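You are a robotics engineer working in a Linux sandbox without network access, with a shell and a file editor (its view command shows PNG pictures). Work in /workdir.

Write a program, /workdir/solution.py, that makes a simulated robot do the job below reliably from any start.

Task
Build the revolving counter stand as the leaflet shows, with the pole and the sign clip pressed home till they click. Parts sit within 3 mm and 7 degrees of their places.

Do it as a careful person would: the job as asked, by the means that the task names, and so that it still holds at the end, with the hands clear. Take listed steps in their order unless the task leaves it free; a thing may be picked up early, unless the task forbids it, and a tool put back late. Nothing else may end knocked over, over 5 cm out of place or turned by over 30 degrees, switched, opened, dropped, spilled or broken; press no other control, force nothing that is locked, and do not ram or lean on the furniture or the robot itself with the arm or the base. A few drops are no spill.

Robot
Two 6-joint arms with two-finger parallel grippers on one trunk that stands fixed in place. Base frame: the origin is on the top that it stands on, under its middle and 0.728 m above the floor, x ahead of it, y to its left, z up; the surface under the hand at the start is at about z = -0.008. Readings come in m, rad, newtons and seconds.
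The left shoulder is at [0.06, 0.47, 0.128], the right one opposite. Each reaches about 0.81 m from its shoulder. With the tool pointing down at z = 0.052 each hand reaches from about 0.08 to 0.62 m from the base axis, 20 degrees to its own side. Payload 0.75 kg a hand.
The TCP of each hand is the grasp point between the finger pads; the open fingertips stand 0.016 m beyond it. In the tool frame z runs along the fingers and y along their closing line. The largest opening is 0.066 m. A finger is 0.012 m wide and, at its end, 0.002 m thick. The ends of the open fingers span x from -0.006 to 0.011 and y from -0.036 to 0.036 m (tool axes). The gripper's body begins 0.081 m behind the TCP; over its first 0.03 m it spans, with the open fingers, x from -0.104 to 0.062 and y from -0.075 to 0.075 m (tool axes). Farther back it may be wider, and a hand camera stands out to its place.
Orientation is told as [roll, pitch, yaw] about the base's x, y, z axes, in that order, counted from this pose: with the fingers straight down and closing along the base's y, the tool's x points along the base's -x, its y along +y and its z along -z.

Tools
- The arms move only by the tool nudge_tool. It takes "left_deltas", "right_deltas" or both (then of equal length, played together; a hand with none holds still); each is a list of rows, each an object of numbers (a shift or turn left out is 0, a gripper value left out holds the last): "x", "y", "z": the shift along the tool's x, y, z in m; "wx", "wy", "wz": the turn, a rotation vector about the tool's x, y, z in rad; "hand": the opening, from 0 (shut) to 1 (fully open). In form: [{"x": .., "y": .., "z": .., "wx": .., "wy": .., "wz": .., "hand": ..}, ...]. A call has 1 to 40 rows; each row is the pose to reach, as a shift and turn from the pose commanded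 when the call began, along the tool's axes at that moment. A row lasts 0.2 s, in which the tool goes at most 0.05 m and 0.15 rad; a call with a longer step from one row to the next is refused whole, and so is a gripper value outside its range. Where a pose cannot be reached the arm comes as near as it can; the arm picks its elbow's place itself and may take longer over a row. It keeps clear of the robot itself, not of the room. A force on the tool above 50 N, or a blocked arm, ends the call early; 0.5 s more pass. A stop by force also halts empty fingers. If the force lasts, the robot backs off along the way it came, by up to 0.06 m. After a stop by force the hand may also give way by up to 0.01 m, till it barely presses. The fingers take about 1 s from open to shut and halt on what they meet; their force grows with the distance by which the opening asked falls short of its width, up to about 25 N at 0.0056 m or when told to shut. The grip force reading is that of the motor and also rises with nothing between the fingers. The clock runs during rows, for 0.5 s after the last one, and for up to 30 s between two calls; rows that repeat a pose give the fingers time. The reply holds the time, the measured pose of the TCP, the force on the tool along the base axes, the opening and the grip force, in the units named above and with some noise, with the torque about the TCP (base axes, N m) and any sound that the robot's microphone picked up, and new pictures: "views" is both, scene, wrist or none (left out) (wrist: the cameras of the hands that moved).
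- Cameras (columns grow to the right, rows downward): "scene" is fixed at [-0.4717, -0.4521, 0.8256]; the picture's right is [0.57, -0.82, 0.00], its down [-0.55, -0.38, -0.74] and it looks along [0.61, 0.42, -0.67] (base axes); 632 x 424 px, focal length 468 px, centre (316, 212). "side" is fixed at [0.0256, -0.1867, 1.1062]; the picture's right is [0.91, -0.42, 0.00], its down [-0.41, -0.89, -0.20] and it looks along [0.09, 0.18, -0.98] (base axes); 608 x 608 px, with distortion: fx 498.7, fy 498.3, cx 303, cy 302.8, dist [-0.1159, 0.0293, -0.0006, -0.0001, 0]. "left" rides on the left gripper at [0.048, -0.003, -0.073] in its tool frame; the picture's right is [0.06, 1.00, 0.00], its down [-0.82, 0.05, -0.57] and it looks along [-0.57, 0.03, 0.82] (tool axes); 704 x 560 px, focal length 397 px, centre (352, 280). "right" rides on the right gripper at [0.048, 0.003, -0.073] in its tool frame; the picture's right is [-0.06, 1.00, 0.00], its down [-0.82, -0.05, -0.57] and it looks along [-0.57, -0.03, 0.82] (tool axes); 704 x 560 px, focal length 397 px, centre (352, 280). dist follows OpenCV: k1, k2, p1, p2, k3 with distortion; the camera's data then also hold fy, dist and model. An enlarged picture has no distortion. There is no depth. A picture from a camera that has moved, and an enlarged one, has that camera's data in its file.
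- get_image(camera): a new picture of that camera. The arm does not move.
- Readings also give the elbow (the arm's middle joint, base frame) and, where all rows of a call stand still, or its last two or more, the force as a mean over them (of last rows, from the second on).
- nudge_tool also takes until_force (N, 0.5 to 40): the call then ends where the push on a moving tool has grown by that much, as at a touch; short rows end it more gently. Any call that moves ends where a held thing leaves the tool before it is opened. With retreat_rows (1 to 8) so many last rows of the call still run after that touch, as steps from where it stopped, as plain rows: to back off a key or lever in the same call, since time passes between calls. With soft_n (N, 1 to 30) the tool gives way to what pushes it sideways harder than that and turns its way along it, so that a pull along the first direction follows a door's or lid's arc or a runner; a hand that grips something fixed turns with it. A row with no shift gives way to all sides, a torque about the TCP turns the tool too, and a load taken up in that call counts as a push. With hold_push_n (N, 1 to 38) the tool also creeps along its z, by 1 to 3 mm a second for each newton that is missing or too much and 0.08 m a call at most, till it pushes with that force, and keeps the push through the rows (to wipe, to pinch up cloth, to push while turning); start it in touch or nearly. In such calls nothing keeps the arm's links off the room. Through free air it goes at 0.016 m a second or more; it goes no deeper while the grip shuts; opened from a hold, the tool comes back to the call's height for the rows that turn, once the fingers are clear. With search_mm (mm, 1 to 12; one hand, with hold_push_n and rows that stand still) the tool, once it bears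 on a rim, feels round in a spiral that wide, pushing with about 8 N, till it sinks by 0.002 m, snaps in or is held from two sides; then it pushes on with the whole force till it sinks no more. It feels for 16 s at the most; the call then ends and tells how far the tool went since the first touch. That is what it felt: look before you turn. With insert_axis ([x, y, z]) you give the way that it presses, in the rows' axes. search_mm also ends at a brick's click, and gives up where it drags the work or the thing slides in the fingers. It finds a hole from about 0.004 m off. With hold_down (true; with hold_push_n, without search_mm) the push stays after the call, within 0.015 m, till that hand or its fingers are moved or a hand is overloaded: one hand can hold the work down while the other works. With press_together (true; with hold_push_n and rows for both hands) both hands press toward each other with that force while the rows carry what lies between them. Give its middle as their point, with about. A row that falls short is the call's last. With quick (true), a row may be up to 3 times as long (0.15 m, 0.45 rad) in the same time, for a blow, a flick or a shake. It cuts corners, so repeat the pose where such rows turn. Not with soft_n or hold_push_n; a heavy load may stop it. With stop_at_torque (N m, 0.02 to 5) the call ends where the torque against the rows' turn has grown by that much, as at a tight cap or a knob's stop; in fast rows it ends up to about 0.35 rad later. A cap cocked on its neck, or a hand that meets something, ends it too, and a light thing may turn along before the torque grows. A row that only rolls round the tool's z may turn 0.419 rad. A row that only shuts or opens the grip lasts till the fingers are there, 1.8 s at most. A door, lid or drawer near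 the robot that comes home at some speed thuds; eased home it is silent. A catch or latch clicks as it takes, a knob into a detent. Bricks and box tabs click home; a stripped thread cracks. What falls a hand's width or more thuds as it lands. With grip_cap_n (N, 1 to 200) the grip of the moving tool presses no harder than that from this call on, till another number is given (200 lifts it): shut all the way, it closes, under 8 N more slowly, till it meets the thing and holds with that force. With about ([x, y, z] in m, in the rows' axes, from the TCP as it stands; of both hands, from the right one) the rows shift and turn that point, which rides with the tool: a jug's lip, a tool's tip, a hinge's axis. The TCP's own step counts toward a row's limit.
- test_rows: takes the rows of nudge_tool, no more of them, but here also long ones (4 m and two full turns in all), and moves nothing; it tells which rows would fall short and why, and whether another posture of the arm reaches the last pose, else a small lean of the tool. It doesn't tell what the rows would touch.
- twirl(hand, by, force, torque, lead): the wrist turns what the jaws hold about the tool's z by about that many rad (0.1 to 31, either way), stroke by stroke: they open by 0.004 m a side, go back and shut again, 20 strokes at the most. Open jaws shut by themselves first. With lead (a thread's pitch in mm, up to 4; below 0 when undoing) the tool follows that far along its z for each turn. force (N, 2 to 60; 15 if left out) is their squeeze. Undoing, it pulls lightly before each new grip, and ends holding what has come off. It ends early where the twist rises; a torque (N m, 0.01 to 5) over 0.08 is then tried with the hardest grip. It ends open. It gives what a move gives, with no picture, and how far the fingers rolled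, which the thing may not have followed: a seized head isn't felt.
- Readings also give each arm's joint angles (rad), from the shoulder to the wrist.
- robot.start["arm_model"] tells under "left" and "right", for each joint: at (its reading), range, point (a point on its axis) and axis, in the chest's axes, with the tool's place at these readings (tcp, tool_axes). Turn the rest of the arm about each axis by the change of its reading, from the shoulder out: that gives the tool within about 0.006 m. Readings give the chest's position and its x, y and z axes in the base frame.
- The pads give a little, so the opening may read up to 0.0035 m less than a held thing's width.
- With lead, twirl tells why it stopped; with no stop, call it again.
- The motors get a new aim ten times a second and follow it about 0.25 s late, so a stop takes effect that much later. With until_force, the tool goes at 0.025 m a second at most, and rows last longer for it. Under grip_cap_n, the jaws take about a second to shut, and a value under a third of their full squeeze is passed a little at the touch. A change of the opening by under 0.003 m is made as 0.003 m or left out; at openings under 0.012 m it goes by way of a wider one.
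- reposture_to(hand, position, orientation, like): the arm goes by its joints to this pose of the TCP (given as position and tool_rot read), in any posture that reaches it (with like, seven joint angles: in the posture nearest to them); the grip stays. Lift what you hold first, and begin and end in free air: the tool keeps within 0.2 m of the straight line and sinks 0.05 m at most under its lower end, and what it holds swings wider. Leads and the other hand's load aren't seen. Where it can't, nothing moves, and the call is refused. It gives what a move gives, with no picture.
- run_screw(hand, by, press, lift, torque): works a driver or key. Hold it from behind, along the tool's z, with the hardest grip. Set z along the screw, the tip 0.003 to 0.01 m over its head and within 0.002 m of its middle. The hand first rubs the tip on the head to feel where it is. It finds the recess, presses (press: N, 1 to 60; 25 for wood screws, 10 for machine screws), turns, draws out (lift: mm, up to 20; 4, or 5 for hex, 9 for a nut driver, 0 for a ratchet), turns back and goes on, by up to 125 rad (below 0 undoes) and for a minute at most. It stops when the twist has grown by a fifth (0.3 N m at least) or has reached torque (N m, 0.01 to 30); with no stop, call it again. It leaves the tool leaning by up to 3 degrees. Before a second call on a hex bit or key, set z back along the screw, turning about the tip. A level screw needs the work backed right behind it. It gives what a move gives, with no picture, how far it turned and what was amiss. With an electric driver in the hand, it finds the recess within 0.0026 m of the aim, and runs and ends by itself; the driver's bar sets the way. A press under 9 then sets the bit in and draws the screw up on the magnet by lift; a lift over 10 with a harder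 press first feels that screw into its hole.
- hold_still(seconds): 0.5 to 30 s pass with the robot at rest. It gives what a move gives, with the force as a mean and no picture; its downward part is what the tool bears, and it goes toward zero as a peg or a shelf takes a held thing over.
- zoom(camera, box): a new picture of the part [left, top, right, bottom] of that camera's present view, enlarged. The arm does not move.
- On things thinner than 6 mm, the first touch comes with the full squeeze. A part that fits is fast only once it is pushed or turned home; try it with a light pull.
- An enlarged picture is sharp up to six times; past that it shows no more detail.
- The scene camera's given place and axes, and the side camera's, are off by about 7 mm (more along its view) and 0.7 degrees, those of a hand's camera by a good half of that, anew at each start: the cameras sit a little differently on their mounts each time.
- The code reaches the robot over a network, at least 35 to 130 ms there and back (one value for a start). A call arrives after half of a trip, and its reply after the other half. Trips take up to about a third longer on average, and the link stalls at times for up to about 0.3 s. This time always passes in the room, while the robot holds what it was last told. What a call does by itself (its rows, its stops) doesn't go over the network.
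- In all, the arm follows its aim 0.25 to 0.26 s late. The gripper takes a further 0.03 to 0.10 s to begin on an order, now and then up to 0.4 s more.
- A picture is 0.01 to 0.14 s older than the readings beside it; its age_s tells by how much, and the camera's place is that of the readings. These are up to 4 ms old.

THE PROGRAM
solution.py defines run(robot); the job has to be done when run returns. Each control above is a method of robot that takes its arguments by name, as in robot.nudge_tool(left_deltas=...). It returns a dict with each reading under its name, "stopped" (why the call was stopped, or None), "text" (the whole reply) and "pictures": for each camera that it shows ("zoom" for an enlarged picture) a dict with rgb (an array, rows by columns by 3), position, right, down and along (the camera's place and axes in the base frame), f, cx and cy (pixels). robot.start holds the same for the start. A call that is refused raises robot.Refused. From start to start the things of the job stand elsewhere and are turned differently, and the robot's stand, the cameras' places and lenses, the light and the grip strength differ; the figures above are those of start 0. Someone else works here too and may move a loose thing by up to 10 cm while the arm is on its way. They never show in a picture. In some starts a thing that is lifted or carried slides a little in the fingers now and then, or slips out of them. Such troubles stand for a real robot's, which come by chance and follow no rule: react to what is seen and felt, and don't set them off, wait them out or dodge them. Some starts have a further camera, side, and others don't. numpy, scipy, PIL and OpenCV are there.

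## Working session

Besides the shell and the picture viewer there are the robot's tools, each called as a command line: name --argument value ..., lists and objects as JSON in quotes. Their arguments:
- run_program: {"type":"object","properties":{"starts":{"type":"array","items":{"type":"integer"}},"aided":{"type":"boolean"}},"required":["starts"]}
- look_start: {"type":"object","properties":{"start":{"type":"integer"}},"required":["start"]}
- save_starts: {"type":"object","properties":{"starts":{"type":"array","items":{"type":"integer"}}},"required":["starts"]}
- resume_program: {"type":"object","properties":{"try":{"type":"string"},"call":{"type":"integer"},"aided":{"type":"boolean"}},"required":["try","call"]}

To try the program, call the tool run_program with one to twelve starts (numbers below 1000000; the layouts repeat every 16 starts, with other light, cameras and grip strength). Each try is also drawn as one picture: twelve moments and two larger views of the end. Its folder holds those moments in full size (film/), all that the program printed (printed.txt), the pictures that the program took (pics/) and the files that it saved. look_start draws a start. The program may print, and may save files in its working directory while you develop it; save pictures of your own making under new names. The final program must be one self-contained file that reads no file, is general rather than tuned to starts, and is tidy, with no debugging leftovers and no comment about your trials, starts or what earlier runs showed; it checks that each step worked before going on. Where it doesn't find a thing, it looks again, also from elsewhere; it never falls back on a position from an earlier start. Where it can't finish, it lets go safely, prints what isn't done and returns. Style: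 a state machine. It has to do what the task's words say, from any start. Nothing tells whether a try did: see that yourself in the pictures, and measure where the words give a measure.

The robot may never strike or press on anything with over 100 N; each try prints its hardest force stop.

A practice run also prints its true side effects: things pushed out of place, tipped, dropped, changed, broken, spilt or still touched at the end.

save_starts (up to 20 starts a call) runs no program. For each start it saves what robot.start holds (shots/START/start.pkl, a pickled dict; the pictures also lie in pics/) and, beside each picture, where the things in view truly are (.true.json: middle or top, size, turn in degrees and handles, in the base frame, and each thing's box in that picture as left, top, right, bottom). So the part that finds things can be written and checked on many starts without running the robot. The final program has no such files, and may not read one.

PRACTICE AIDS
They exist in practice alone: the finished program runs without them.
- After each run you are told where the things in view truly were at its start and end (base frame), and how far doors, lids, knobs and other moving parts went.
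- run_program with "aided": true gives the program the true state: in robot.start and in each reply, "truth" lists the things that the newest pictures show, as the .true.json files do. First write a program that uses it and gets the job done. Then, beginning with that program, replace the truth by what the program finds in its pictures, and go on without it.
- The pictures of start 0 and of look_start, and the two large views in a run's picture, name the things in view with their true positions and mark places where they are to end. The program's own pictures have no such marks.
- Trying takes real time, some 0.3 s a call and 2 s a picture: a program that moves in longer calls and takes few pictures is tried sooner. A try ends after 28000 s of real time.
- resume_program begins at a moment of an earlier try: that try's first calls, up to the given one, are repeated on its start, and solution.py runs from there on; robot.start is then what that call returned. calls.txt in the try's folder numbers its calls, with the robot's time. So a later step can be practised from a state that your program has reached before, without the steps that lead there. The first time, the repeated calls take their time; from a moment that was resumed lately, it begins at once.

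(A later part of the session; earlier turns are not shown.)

View /workdir/dev/m2.png

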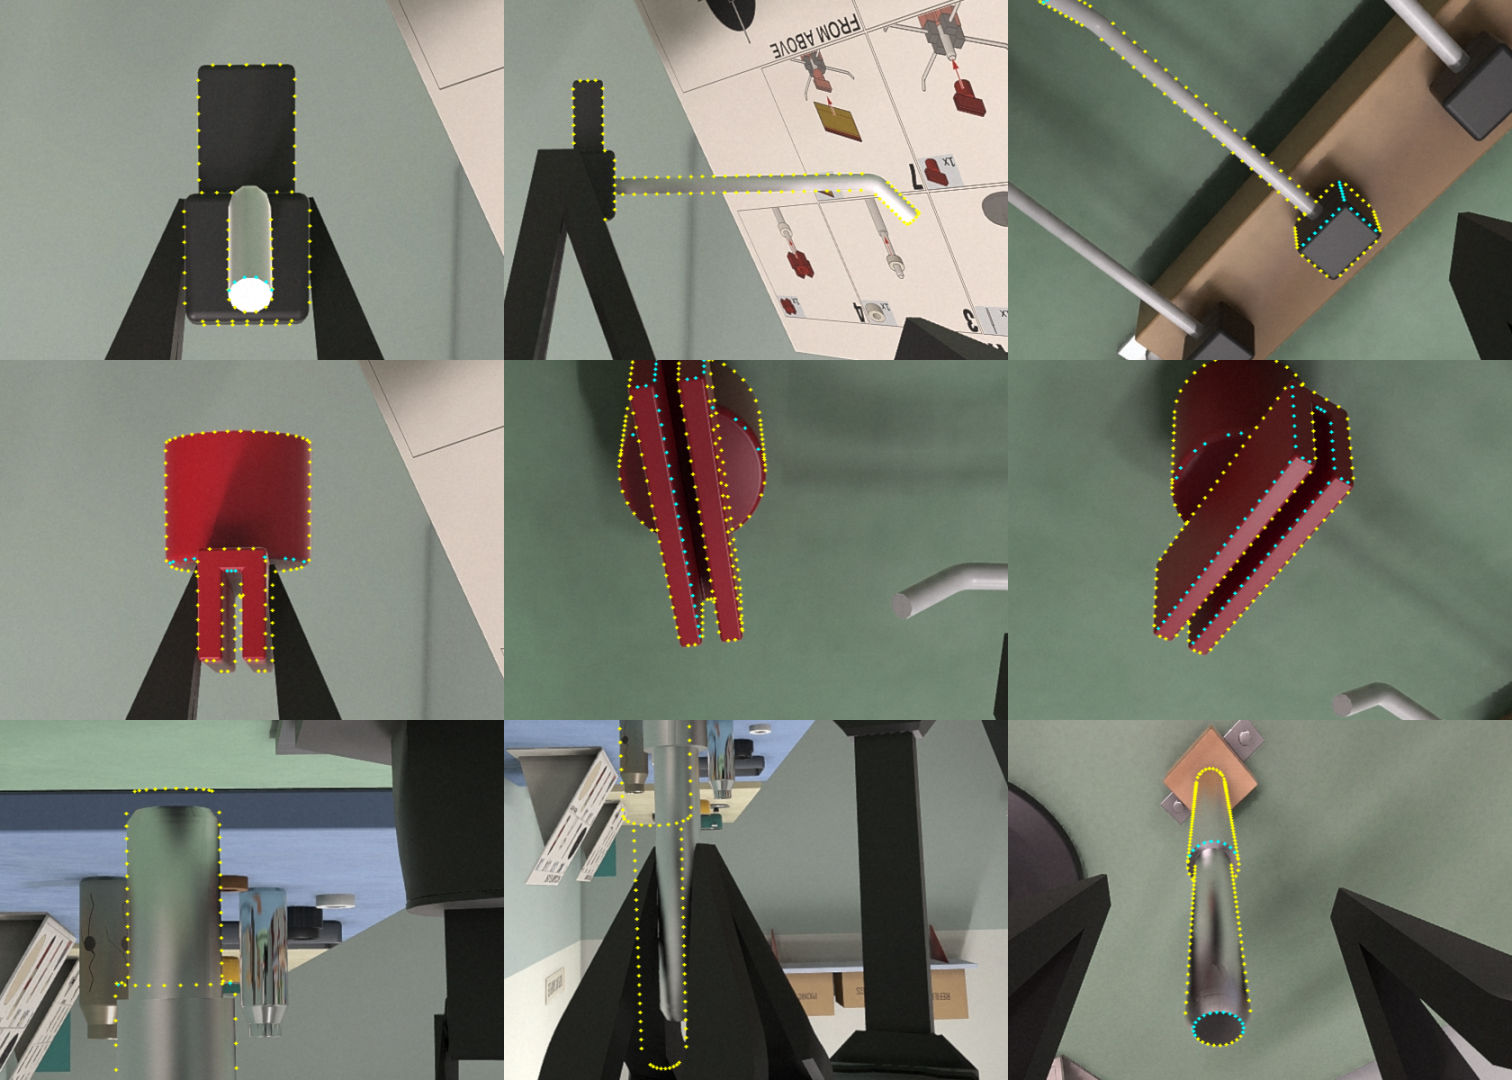

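```bash
cd /workdir; ls; ls dev dev/src runs; wc -l dev/src/*; cat dev/src/s00_head.py
```

```text
dev
pics
runs
shots
solution.py
start0
dev:
a1.py
a2.py
a3.py
a4.py
a5.py
a6.py
base0.py
cal_left.pkl
dims.py
e1.py
e2.py
e3.py
e4.py
kin.py
m.png
m2.png
mont.py
sheet.py
sheet_scene.png
sheet_side.png
src

dev/src:
s00_head.py
s10_shape.py
s30_vision.py

runs:
002_start1
003_start9
004_start0
005_start0
006_start0
007_start0
   94 dev/src/s00_head.py
  128 dev/src/s10_shape.py
  223 dev/src/s30_vision.py
  445 total
"""Build the revolving counter stand: pole, bearing ring, hub, four hooks, sign clip and sign card."""

import cv2
import numpy as np
from scipy.spatial.transform import Rotation

MM = 0.001
DEG = np.pi / 180
EX, EY, EZ = np.eye(3)
TOOL_DOWN = np.diag([-1.0, 1.0, -1.0])


# ---------------------------------------------------------------- geometry

def unit(v):
    return v / (np.linalg.norm(v, axis=-1, keepdims=True) + 1e-12)


def rot(vector):
    return cv2.Rodrigues(np.asarray(vector, float))[0]


def rotvec(matrix):
    return Rotation.from_matrix(matrix).as_rotvec()


def frame(rotation=None, position=(0, 0, 0)):
    pose = np.eye(4)
    if rotation is not None:
        pose[:3, :3] = rotation
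    pose[:3, 3] = position
    return pose


def upright(position, yaw=0.0):
    return frame(rot(EZ * yaw), position)


def inv(pose):
    return frame(pose[:3, :3].T, -pose[:3, :3].T @ pose[:3, 3])


def apply(pose, points):
    return np.asarray(points) @ pose[:3, :3].T + pose[:3, 3]


def shifted(pose, shift):
    return frame(pose[:3, :3], pose[:3, 3] + shift)


def stepped(pose, step):
    """The pose shifted by step[:3] and turned about its own origin by step[3:], both in the parent's axes."""
    return frame(rot(step[3:6]) @ pose[:3, :3], pose[:3, 3] + step[:3])


def gap(pose, origin):
    """The step that takes origin to pose."""
    return np.r_[pose[:3, 3] - origin[:3, 3], rotvec(pose[:3, :3] @ origin[:3, :3].T)]


def wrap(angle, period=2 * np.pi):
    return (angle + period / 2) % period - period / 2


def heading(vector):
    return float(np.arctan2(vector[1], vector[0]))


def flat(angle):
    return np.array([np.cos(angle), np.sin(angle), 0.0])


def angle_between(a, b):
    return float(np.arctan2(np.linalg.norm(np.cross(a, b)), np.dot(a, b)))


def turn_onto(a, b):
    """The smallest rotation that takes direction a to direction b."""
    return rot(unit(np.cross(a, b)) * angle_between(a, b))


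def tool_axes(azimuth, tilt):
    """Fingers closing level, pointing down and leaning by tilt toward the azimuth."""
    return rot(EZ * azimuth) @ rot(-EY * tilt) @ TOOL_DOWN


def spread(shift, turn):
    """A covariance of a step from its standard deviations."""
    return np.diag(np.r_[np.ones(3) * shift, np.ones(3) * turn] ** 2)


def turned_spread(cov, rotation):
    both = np.kron(np.eye(2), rotation)
    return both @ cov @ both.T
```

```bash
cd /workdir; cat dev/src/s10_shape.py
```

```text
# ---------------------------------------------------------------- shapes as edge models

PLAIN, RED, WHITE, DARK, YELLOW, WOOD = range(6)


class Shape:
    """Sampled edges with rounded corners, and the convex solids that can hide them. Built in millimetres."""

    def __init__(self):
        self.samples = np.zeros((0, 16))
        self.solids = []

    def add(self, centres, tangent, first, second, radius, side, colour, weight):
        block = np.zeros((len(centres), 16))
        block[:, 0:3], block[:, 3:6], block[:, 6:9], block[:, 9:12] = centres * MM, tangent, first, second
        block[:, 12:] = radius * MM, side, colour, weight
        self.samples = np.vstack([self.samples, block])

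    @staticmethod
    def stations(a, b, pitch):
        a, b = np.array(a, float), np.array(b, float)
        count = max(2, int(np.linalg.norm(b - a) / pitch))
        return a + np.outer((np.arange(count) + 0.5) / count, b - a), unit(b - a)

    def edge(self, a, b, first, second, fillet, colour, pitch=2.0, weight=1.0):
        """A straight edge between two faces with the given outward normals."""
        centres, tangent = self.stations(a, b, pitch)
        centres = centres - fillet * (first + second) / (1 + first @ second)
        self.add(centres, tangent, first, second, fillet, 0, colour, weight)

    def circle(self, radius, z, first, second, fillet, colour, count=36, weight=1.0):
        """A round edge about z between two faces whose normals are given as (outward, upward)."""
        angle = (np.arange(count) + 0.5) * 2 * np.pi / count
        out = np.c_[np.cos(angle), np.sin(angle), np.zeros(count)]
        first, second = unit(out * first[0] + EZ * first[1]), unit(out * second[0] + EZ * second[1])
        centres = out * radius + EZ * z - fillet * (first + second) / (1 + first[0] @ second[0])
        self.add(centres, np.cross(EZ, out), first, second, fillet, 0, colour, weight)

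    def rod(self, a, b, radius, colour, pitch=2.0, weight=1.0):
        centres, tangent = self.stations(a, b, pitch)
        for side in (-1, 1):
            self.add(centres, tangent, 0, 0, radius, side, colour, weight)
        self.prism(a, b, radius)

    def prism(self, a, b, radius):
        a, b = np.array(a, float), np.array(b, float)
        axis = unit(b - a)
        across = unit(np.cross(axis, [0.3, 0.9, 0.1]))
        normals = np.array([rot(axis * k * np.pi / 6) @ across for k in range(12)])
        offsets = np.r_[normals @ a + radius * 0.96 - 0.15, axis @ b - 0.25, -axis @ a - 0.25]
        self.solids.append((np.vstack([normals, axis, -axis]), offsets * MM))

    def block(self, low, high, inset=0.0):
        self.solids.append((np.vstack([np.eye(3), -np.eye(3)]), (np.r_[high, -np.array(low, float)] - inset) * MM))

    def box(self, low, high, fillet, colour, pitch=2.0, skip=(), weight=1.0):
        """A box; skip names faces, as (axis, sign), whose edges do not show."""
        bounds = {-1: np.array(low, float), 1: np.array(high, float)}
        for k in range(3):
            i, j = (k + 1) % 3, (k + 2) % 3
            for si in (-1, 1):
                for sj in (-1, 1):
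                    if (i, si) in skip or (j, sj) in skip:
                        continue
                    a = np.zeros(3)
                    a[i], a[j] = bounds[si][i], bounds[sj][j]
                    b = a.copy()
                    a[k], b[k] = low[k] + fillet, high[k] - fillet
                    if b[k] - a[k] > 2.0:
                        self.edge(a, b, np.eye(3)[i] * si, np.eye(3)[j] * sj, fillet, colour, pitch, weight)
        self.block(low, high, 0.2 + 0.35 * fillet)

    def mouth(self, low, high, z, fillet, colour, pitch=2.0):
        """The rim of a rectangular hole in a face that looks up."""
        (x0, y0), (x1, y1) = low, high
        for a, b, inward in (((x0, y0 + 1), (x0, y1 - 1), EX), ((x1, y0 + 1), (x1, y1 - 1), -EX),
                             ((x0 + 1, y0), (x1 - 1, y0), EY), ((x0 + 1, y1), (x1 - 1, y1), -EY)):
            self.edge((*a, z), (*b, z), EZ, inward, fillet, colour, pitch)

    def join(self, other, pose=np.eye(4)):
        """Add another shape at a pose whose position is in metres at nominal size."""
        block = other.samples.copy()
        block[:, 0:3] = apply(pose, block[:, 0:3])
        for k in (3, 6, 9):
            block[:, k:k + 3] = block[:, k:k + 3] @ pose[:3, :3].T
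        self.samples = np.vstack([self.samples, block])
        self.solids += moved_solids(other.solids, pose)
        return self

    def outline(self, eye):
        """Points, tangents and outward normals of the edges seen from eye, which are on, and which are rims."""
        s = self.samples
        centre, tangent, first, second, radius, side = s[:, :3], s[:, 3:6], s[:, 6:9], s[:, 9:12], s[:, 12], s[:, 13]
        ray = centre - eye
        square = ray - tangent * np.sum(ray * tangent, 1, keepdims=True)
        sine = np.minimum(radius / (np.linalg.norm(square, axis=1) + 1e-9), 0.9)[:, None]
        square = unit(square)
        across = np.cross(tangent, square)
        sign = np.where(side != 0, side, np.sign(np.sum(across * (first + second), 1)))[:, None]
        grazing = sign * across * np.sqrt(1 - sine ** 2) - sine * square
        facing = np.c_[-np.sum(first * square, 1), -np.sum(second * square, 1)]
        rim = (side != 0) | (facing.min(1) < 0.08)
        on = ((side != 0) | (facing.max(1) > 0.02)) & (np.abs(np.sum(unit(ray) * tangent, 1)) < 0.985)
        normal = np.where(rim[:, None], grazing, unit(first + second))
        return centre + normal * radius[:, None], tangent, normal, on, rim


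def moved_solids(solids, pose, scale=1.0):
    result = []
    for normals, offsets in solids:
        normals = normals @ pose[:3, :3].T
        result.append((normals, offsets * scale + normals @ pose[:3, 3]))
    return result


def hidden(points, eye, solids):
    """Which points have one of the convex solids between them and the eye."""
    result = np.zeros(len(points), bool)
    for normals, offsets in solids:
        room = offsets - points @ normals.T
        rate = (eye - points) @ normals.T
        reach = room / np.where(np.abs(rate) < 1e-12, 1e-12, rate)
        enter = np.where(rate < 0, reach, 0).max(1)
        leave = np.where(rate >= 0, reach, 1).min(1)
        result |= np.maximum(enter, 0) < np.minimum(leave, 1)
    return result
```

```bash
cd /workdir; cat dev/src/s30_vision.py
```

```text
# ---------------------------------------------------------------- fitting shapes to pictures

def ramp(x, low, high):
    return np.clip((x - low) / (high - low), 0, 1)


def colour_fit(rgb):
    """How well colours agree with each of the paints, from 0 to 1, along a new last axis."""
    r, g, b = rgb[..., 0] + 8, rgb[..., 1] + 8, rgb[..., 2] + 8
    top = np.maximum(np.maximum(r, g), b)
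    low = np.minimum(np.minimum(r, g), b)
    return np.stack([np.ones_like(r),
                     ramp(r / g, 1.35, 1.7),
                     ramp(top, 50, 110) * ramp(low / top, 0.55, 0.75),
                     ramp(-top, -135, -90) * ramp(low / top, 0.55, 0.72),
                     ramp(r / b, 1.5, 2.1),
                     ramp(r / b, 1.2, 1.5)], -1)


class View:
    """A picture and its lens; pose is the camera's place as the robot reads it."""

    def __init__(self, picture):
        self.rgb = picture["rgb"]
        self.focal = np.array([picture["f"], picture.get("fy", picture["f"])], float)
        self.centre = np.array([picture["cx"], picture["cy"]], float) - 0.5
        self.dist = picture.get("dist")
        u, _, v = np.linalg.svd(np.array([picture["right"], picture["down"], picture["along"]], float).T)
        self.pose = frame(u @ v, picture["position"])
        self.size = np.array(self.rgb.shape[1::-1])
        self.smooth = cv2.GaussianBlur(self.rgb.astype(np.float32), (0, 0), 0.8)

    def project(self, points):
        xy = points[..., :2] / np.maximum(points[..., 2:], 1e-4)
        if self.dist is not None:
            r2 = np.minimum(np.sum(xy ** 2, -1, keepdims=True), 1.5)
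            xy = xy * (1 + self.dist[0] * r2 + self.dist[1] * r2 ** 2)
        return xy * self.focal + self.centre

    def ray(self, pixel):
        seen = (np.asarray(pixel, float) - self.centre) / self.focal
        xy = seen
        for _ in range(5 if self.dist is not None else 0):
            r2 = np.sum(xy ** 2, -1, keepdims=True)
            xy = seen / (1 + self.dist[0] * r2 + self.dist[1] * r2 ** 2)
        return np.concatenate([xy, np.ones(xy.shape[:-1] + (1,))], -1)

    def holds(self, pixels, margin=4):
        return np.all((pixels > margin) & (pixels < self.size - 1 - margin), -1)

    def sample(self, pixels, image=None):
        grid = pixels.reshape(len(pixels), -1, 2).astype(np.float32)
        image = self.smooth if image is None else image
        values = cv2.remap(image, grid[..., 0], grid[..., 1], cv2.INTER_LINEAR, borderMode=cv2.BORDER_REPLICATE)
        return values.reshape(pixels.shape[:-1] + (-1,))


class Trace:
    """The visible edge samples of a shape at a pose in the camera's frame, and how they move with that pose."""

    def __init__(self, view, shape, pose, scale, blockers=()):
        eye = inv(pose)[:3, 3] / scale
        points, tangent, normal, on, rim = shape.outline(eye)
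        placed = apply(pose, points * scale)
        on &= placed[:, 2] > 0.02
        self.expected = int(on.sum())
        on &= view.holds(view.project(placed))
        index = np.flatnonzero(on)
        index = index[~hidden(points[index], eye, shape.solids)]
        index = index[~hidden(placed[index], np.zeros(3), blockers)]
        self.index, self.points, self.rim = index, placed[index], rim[index]
        self.colour, self.weight = shape.samples[index, 14].astype(int), shape.samples[index, 15]
        self.pixels = view.project(self.points)
        along = unit(view.project(self.points + tangent[index] @ pose[:3, :3].T * 1e-5) - self.pixels)
        outward = view.project(self.points + normal[index] @ pose[:3, :3].T * 1e-5) - self.pixels
        across = np.c_[-along[:, 1], along[:, 0]]
        self.along = along
        self.across = across * np.where(np.sum(across * outward, 1) < 0, -1, 1)[:, None]
        shift = np.stack([view.project(self.points + axis * 1e-6) - self.pixels for axis in np.eye(3)], -1) / 1e-6
        self.motion = np.concatenate([shift, np.cross((self.points - pose[:3, 3])[:, None], shift)], -1)
        self.slope = np.einsum("ni,nij->nj", self.across, self.motion)
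        self.pixel_size = self.points[:, 2] / view.focal[0]
        self.blur = np.hypot(0.45, np.where(self.rim, 0.03 * MM, 0.03 * MM + 0.35 * shape.samples[index, 12])
                             / self.pixel_size)

    def edges(self, view, reach):
        """The offsets of the few best edges across each sample within reach pixels, and their strengths."""
        steps = np.arange(-reach - 3, reach + 4)
        span = np.clip(0.45 * MM / self.pixel_size, 0.7, 3.0)[:, None, None] * np.arange(-2, 3)[:, None]
        grid = (self.pixels[:, None, None] + steps[:, None, None] * self.across[:, None, None]
                + (span * self.along[:, None])[:, None])
        profile = view.sample(grid).mean(2)
        paint = np.take_along_axis(colour_fit(profile), self.colour[:, None, None], 2)[..., 0]
        level = np.log(profile + 25)
        change = level[:, 2:] - level[:, :-2]
        grey = change.mean(2)
        strength = np.sqrt(grey ** 2 + 2.0 * np.sum((change - grey[..., None]) ** 2, 2))
        left, middle, right = strength[:, 1:-3], strength[:, 2:-2], strength[:, 3:-1]
        peak = (middle >= left) & (middle > right) & view.holds(grid[:, 3:-3, 2], 1)
        fine = 0.5 * (left - right) / np.minimum(left - 2 * middle + right, -1e-9)
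        inside = np.maximum(paint[:, :-6], paint[:, 1:-5])
        value = np.where(peak, middle * (0.25 + 0.75 * inside), 0)
        best = np.argsort(-value, 1)[:, :5]
        offset = np.take_along_axis(steps[3:-3] + np.clip(fine, -0.5, 0.5), best, 1)
        return offset, np.take_along_axis(value, best, 1)


class Fit:
    """A pose in the camera's frame, what the edges alone tell about it, and the share of the edges that were found."""

    def __init__(self, pose, info=None, cov=None, share=0.0, count=0, pull=None):
        self.pose, self.info, self.cov, self.share, self.count, self.pull = pose, info, cov, share, count, pull


EDGE_FLOOR = 0.035


def refine(views, shape, pose, scale, prior, prior_cov, blockers=(), windows=(6, 4, 2.5, 1.5, 1.5)):
    """Draw the shape's edges onto the picture's edges, in ever narrower windows (pixels)."""
    prior_info = np.linalg.inv(prior_cov)
    result = Fit(pose)
    for window in windows:
        parts = []
        for view in views:
            trace = Trace(view, shape, pose, scale, blockers)
            if len(trace.index):
                width = np.maximum(window, 2.2 * trace.blur)
                offset, value = trace.edges(view, int(2.5 * width.max()) + 1)
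                parts.append((trace.slope, offset, value, trace.blur, width, trace.weight))
        if not parts or sum(len(p[0]) for p in parts) < 8:
            return Fit(pose)
        slope, offset, value, blur, width, weight = (np.concatenate(column) for column in zip(*parts))
        sure = ramp(value, 0.5 * EDGE_FLOOR, 2.5 * EDGE_FLOOR)
        start, step = gap(pose, prior), np.zeros(6)
        for narrowing in (1.0, 1.0, 0.8, 0.6, 0.5):
            miss = offset - (slope @ step)[:, None]
            scope = np.maximum(width * narrowing, 2.0 * blur)
            near = np.exp(-0.5 * (miss / scope[:, None]) ** 2)
            pick = np.argmax(np.sqrt(value) * near, 1)[:, None]
            miss, near, found = (np.take_along_axis(a, pick, 1)[:, 0] for a in (miss, near, sure))
            trust = weight * found * near / (blur ** 2 + (0.25 * scope) ** 2)
            info = slope.T @ (slope * trust[:, None])
            pull = slope.T @ (trust * miss)
            change = np.linalg.solve(info + prior_info, pull - prior_info @ (start + step))
            step += change
        pose = stepped(pose, step)
        agree = found * np.exp(-0.5 * (miss / (2.2 * blur)) ** 2)
        result = Fit(pose, info, np.linalg.inv(info + prior_info), float(agree @ weight / weight.sum()),
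                     len(weight), pull - info @ change)
    return result


def edge_maps(view, shrink, colours):
    """Edge strength by direction, and the fit of the paints, in a picture shrunk by a factor."""
    small = cv2.resize(view.smooth, None, fx=1 / shrink, fy=1 / shrink, interpolation=cv2.INTER_AREA)
    level = np.log(small + 25)
    grey = level.mean(2, keepdims=True)
    level = np.concatenate([grey, 1.4 * (level - grey)], 2)
    dx, dy = cv2.Sobel(level, cv2.CV_32F, 1, 0, scale=0.25), cv2.Sobel(level, cv2.CV_32F, 0, 1, scale=0.25)
    xx, yy, xy = np.sum(dx * dx, 2), np.sum(dy * dy, 2), np.sum(dx * dy, 2)
    size = np.sqrt(xx + yy)
    direction = 0.5 * np.arctan2(2 * xy, xx - yy)
    strength = size ** 2 / (size ** 2 + (2.5 * EDGE_FLOOR) ** 2)
    maps = [cv2.GaussianBlur(strength * np.maximum(np.cos(2 * direction - k * np.pi / 4), 0) ** 2, (0, 0), 0.9)
            for k in range(8)]
    return np.array(maps), np.moveaxis(colour_fit(small), -1, 0)


def search(view, shape, guess, scale, cov, blockers=(), keep=3):
    """The few poses around a guess at which the shape's edges best overlie the picture's."""
    trace = Trace(view, shape, guess, scale, blockers)
    if len(trace.index) < 8:
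        return []
    root = np.linalg.cholesky(cov)
    chosen = np.unique(np.linspace(0, len(trace.index) - 1, 140).astype(int))
    motion = trace.motion[chosen] @ root
    doubt = np.sqrt(np.mean(np.sum(motion ** 2, (1, 2))) / 2)
    shrink = float(np.clip(doubt / 5, 1, max(1, np.ptp(trace.pixels, axis=0).max() / 45)))
    maps, paints = edge_maps(view, shrink, trace.colour)
    across, weight = trace.across[chosen], trace.weight[chosen] * np.where(trace.rim[chosen], 1, 0.6)
    bins = np.round(np.arctan2(across[:, 1], across[:, 0]) * 8 / np.pi).astype(int) % 8
    limit = np.array(maps.shape[:0:-1]) - 1
    home = (trace.pixels[chosen] + 0.5) / shrink - 0.5
    motion = motion / shrink

    def score(draws):
        spots = home + (draws @ motion.reshape(-1, 6).T).reshape(len(draws), -1, 2)
        at = np.clip(np.round(spots).astype(int), 0, limit)
        inner = np.clip(np.round(spots - 1.2 * across).astype(int), 0, limit)
        value = maps[bins, at[..., 1], at[..., 0]]
        value = value * (0.3 + 0.7 * paints[trace.colour[chosen], inner[..., 1], inner[..., 0]])
        return value @ weight / weight.sum() - 0.002 * np.sum(draws ** 2, 1)

    effect = np.einsum("nij,nik->jk", motion, motion) / len(chosen)
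    sizes, axes = np.linalg.eigh(effect)
    sizes = np.sqrt(np.maximum(sizes, 1e-9))
    random = np.random.default_rng(1)
    draws = np.vstack([np.zeros(6), 1.3 * random.standard_normal((5000, 6))])
    for width, count in ((2.0, 40), (1.2, 24), (0.7, 12), (0.4, 8), (0, keep)):
        order, leaders = np.argsort(-score(draws)), []
        pool = draws[order[:600]]
        while len(pool) and len(leaders) < count:
            leaders.append(pool[0])
            pool = pool[np.linalg.norm((pool - pool[0]) @ axes * sizes, axis=1) > 2.0]
        leaders = np.array(leaders)
        jitter = random.standard_normal((len(leaders), 2000 // count, 6)) * np.minimum(width / sizes, 0.7)
        draws = np.vstack([leaders, (leaders[:, None] + jitter @ axes.T).reshape(-1, 6)])
    return [(stepped(guess, root @ draw), shrink) for draw in leaders]


def locate(views, shape, guess, scale, cov, blockers=()):
    """Search the first view around the guess, then refine on it and on the enlarged views that follow."""
    best = Fit(guess)
    for pose, shrink in search(views[0], shape, guess, scale, cov, blockers):
        windows = [w for w in (2.5 * shrink, 1.5 * shrink, shrink) if w > 2] + [2, 1.5]
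        fit = refine(views[:1], shape, pose, scale, guess, cov, blockers, windows)
        if fit.share > best.share:
            best = fit
    if len(views) > 1 and best.share > 0:
        best = refine(views[1:], shape, best.pose, scale, guess, cov, blockers, (4, 2.5, 1.5, 1.5))
    return best
```

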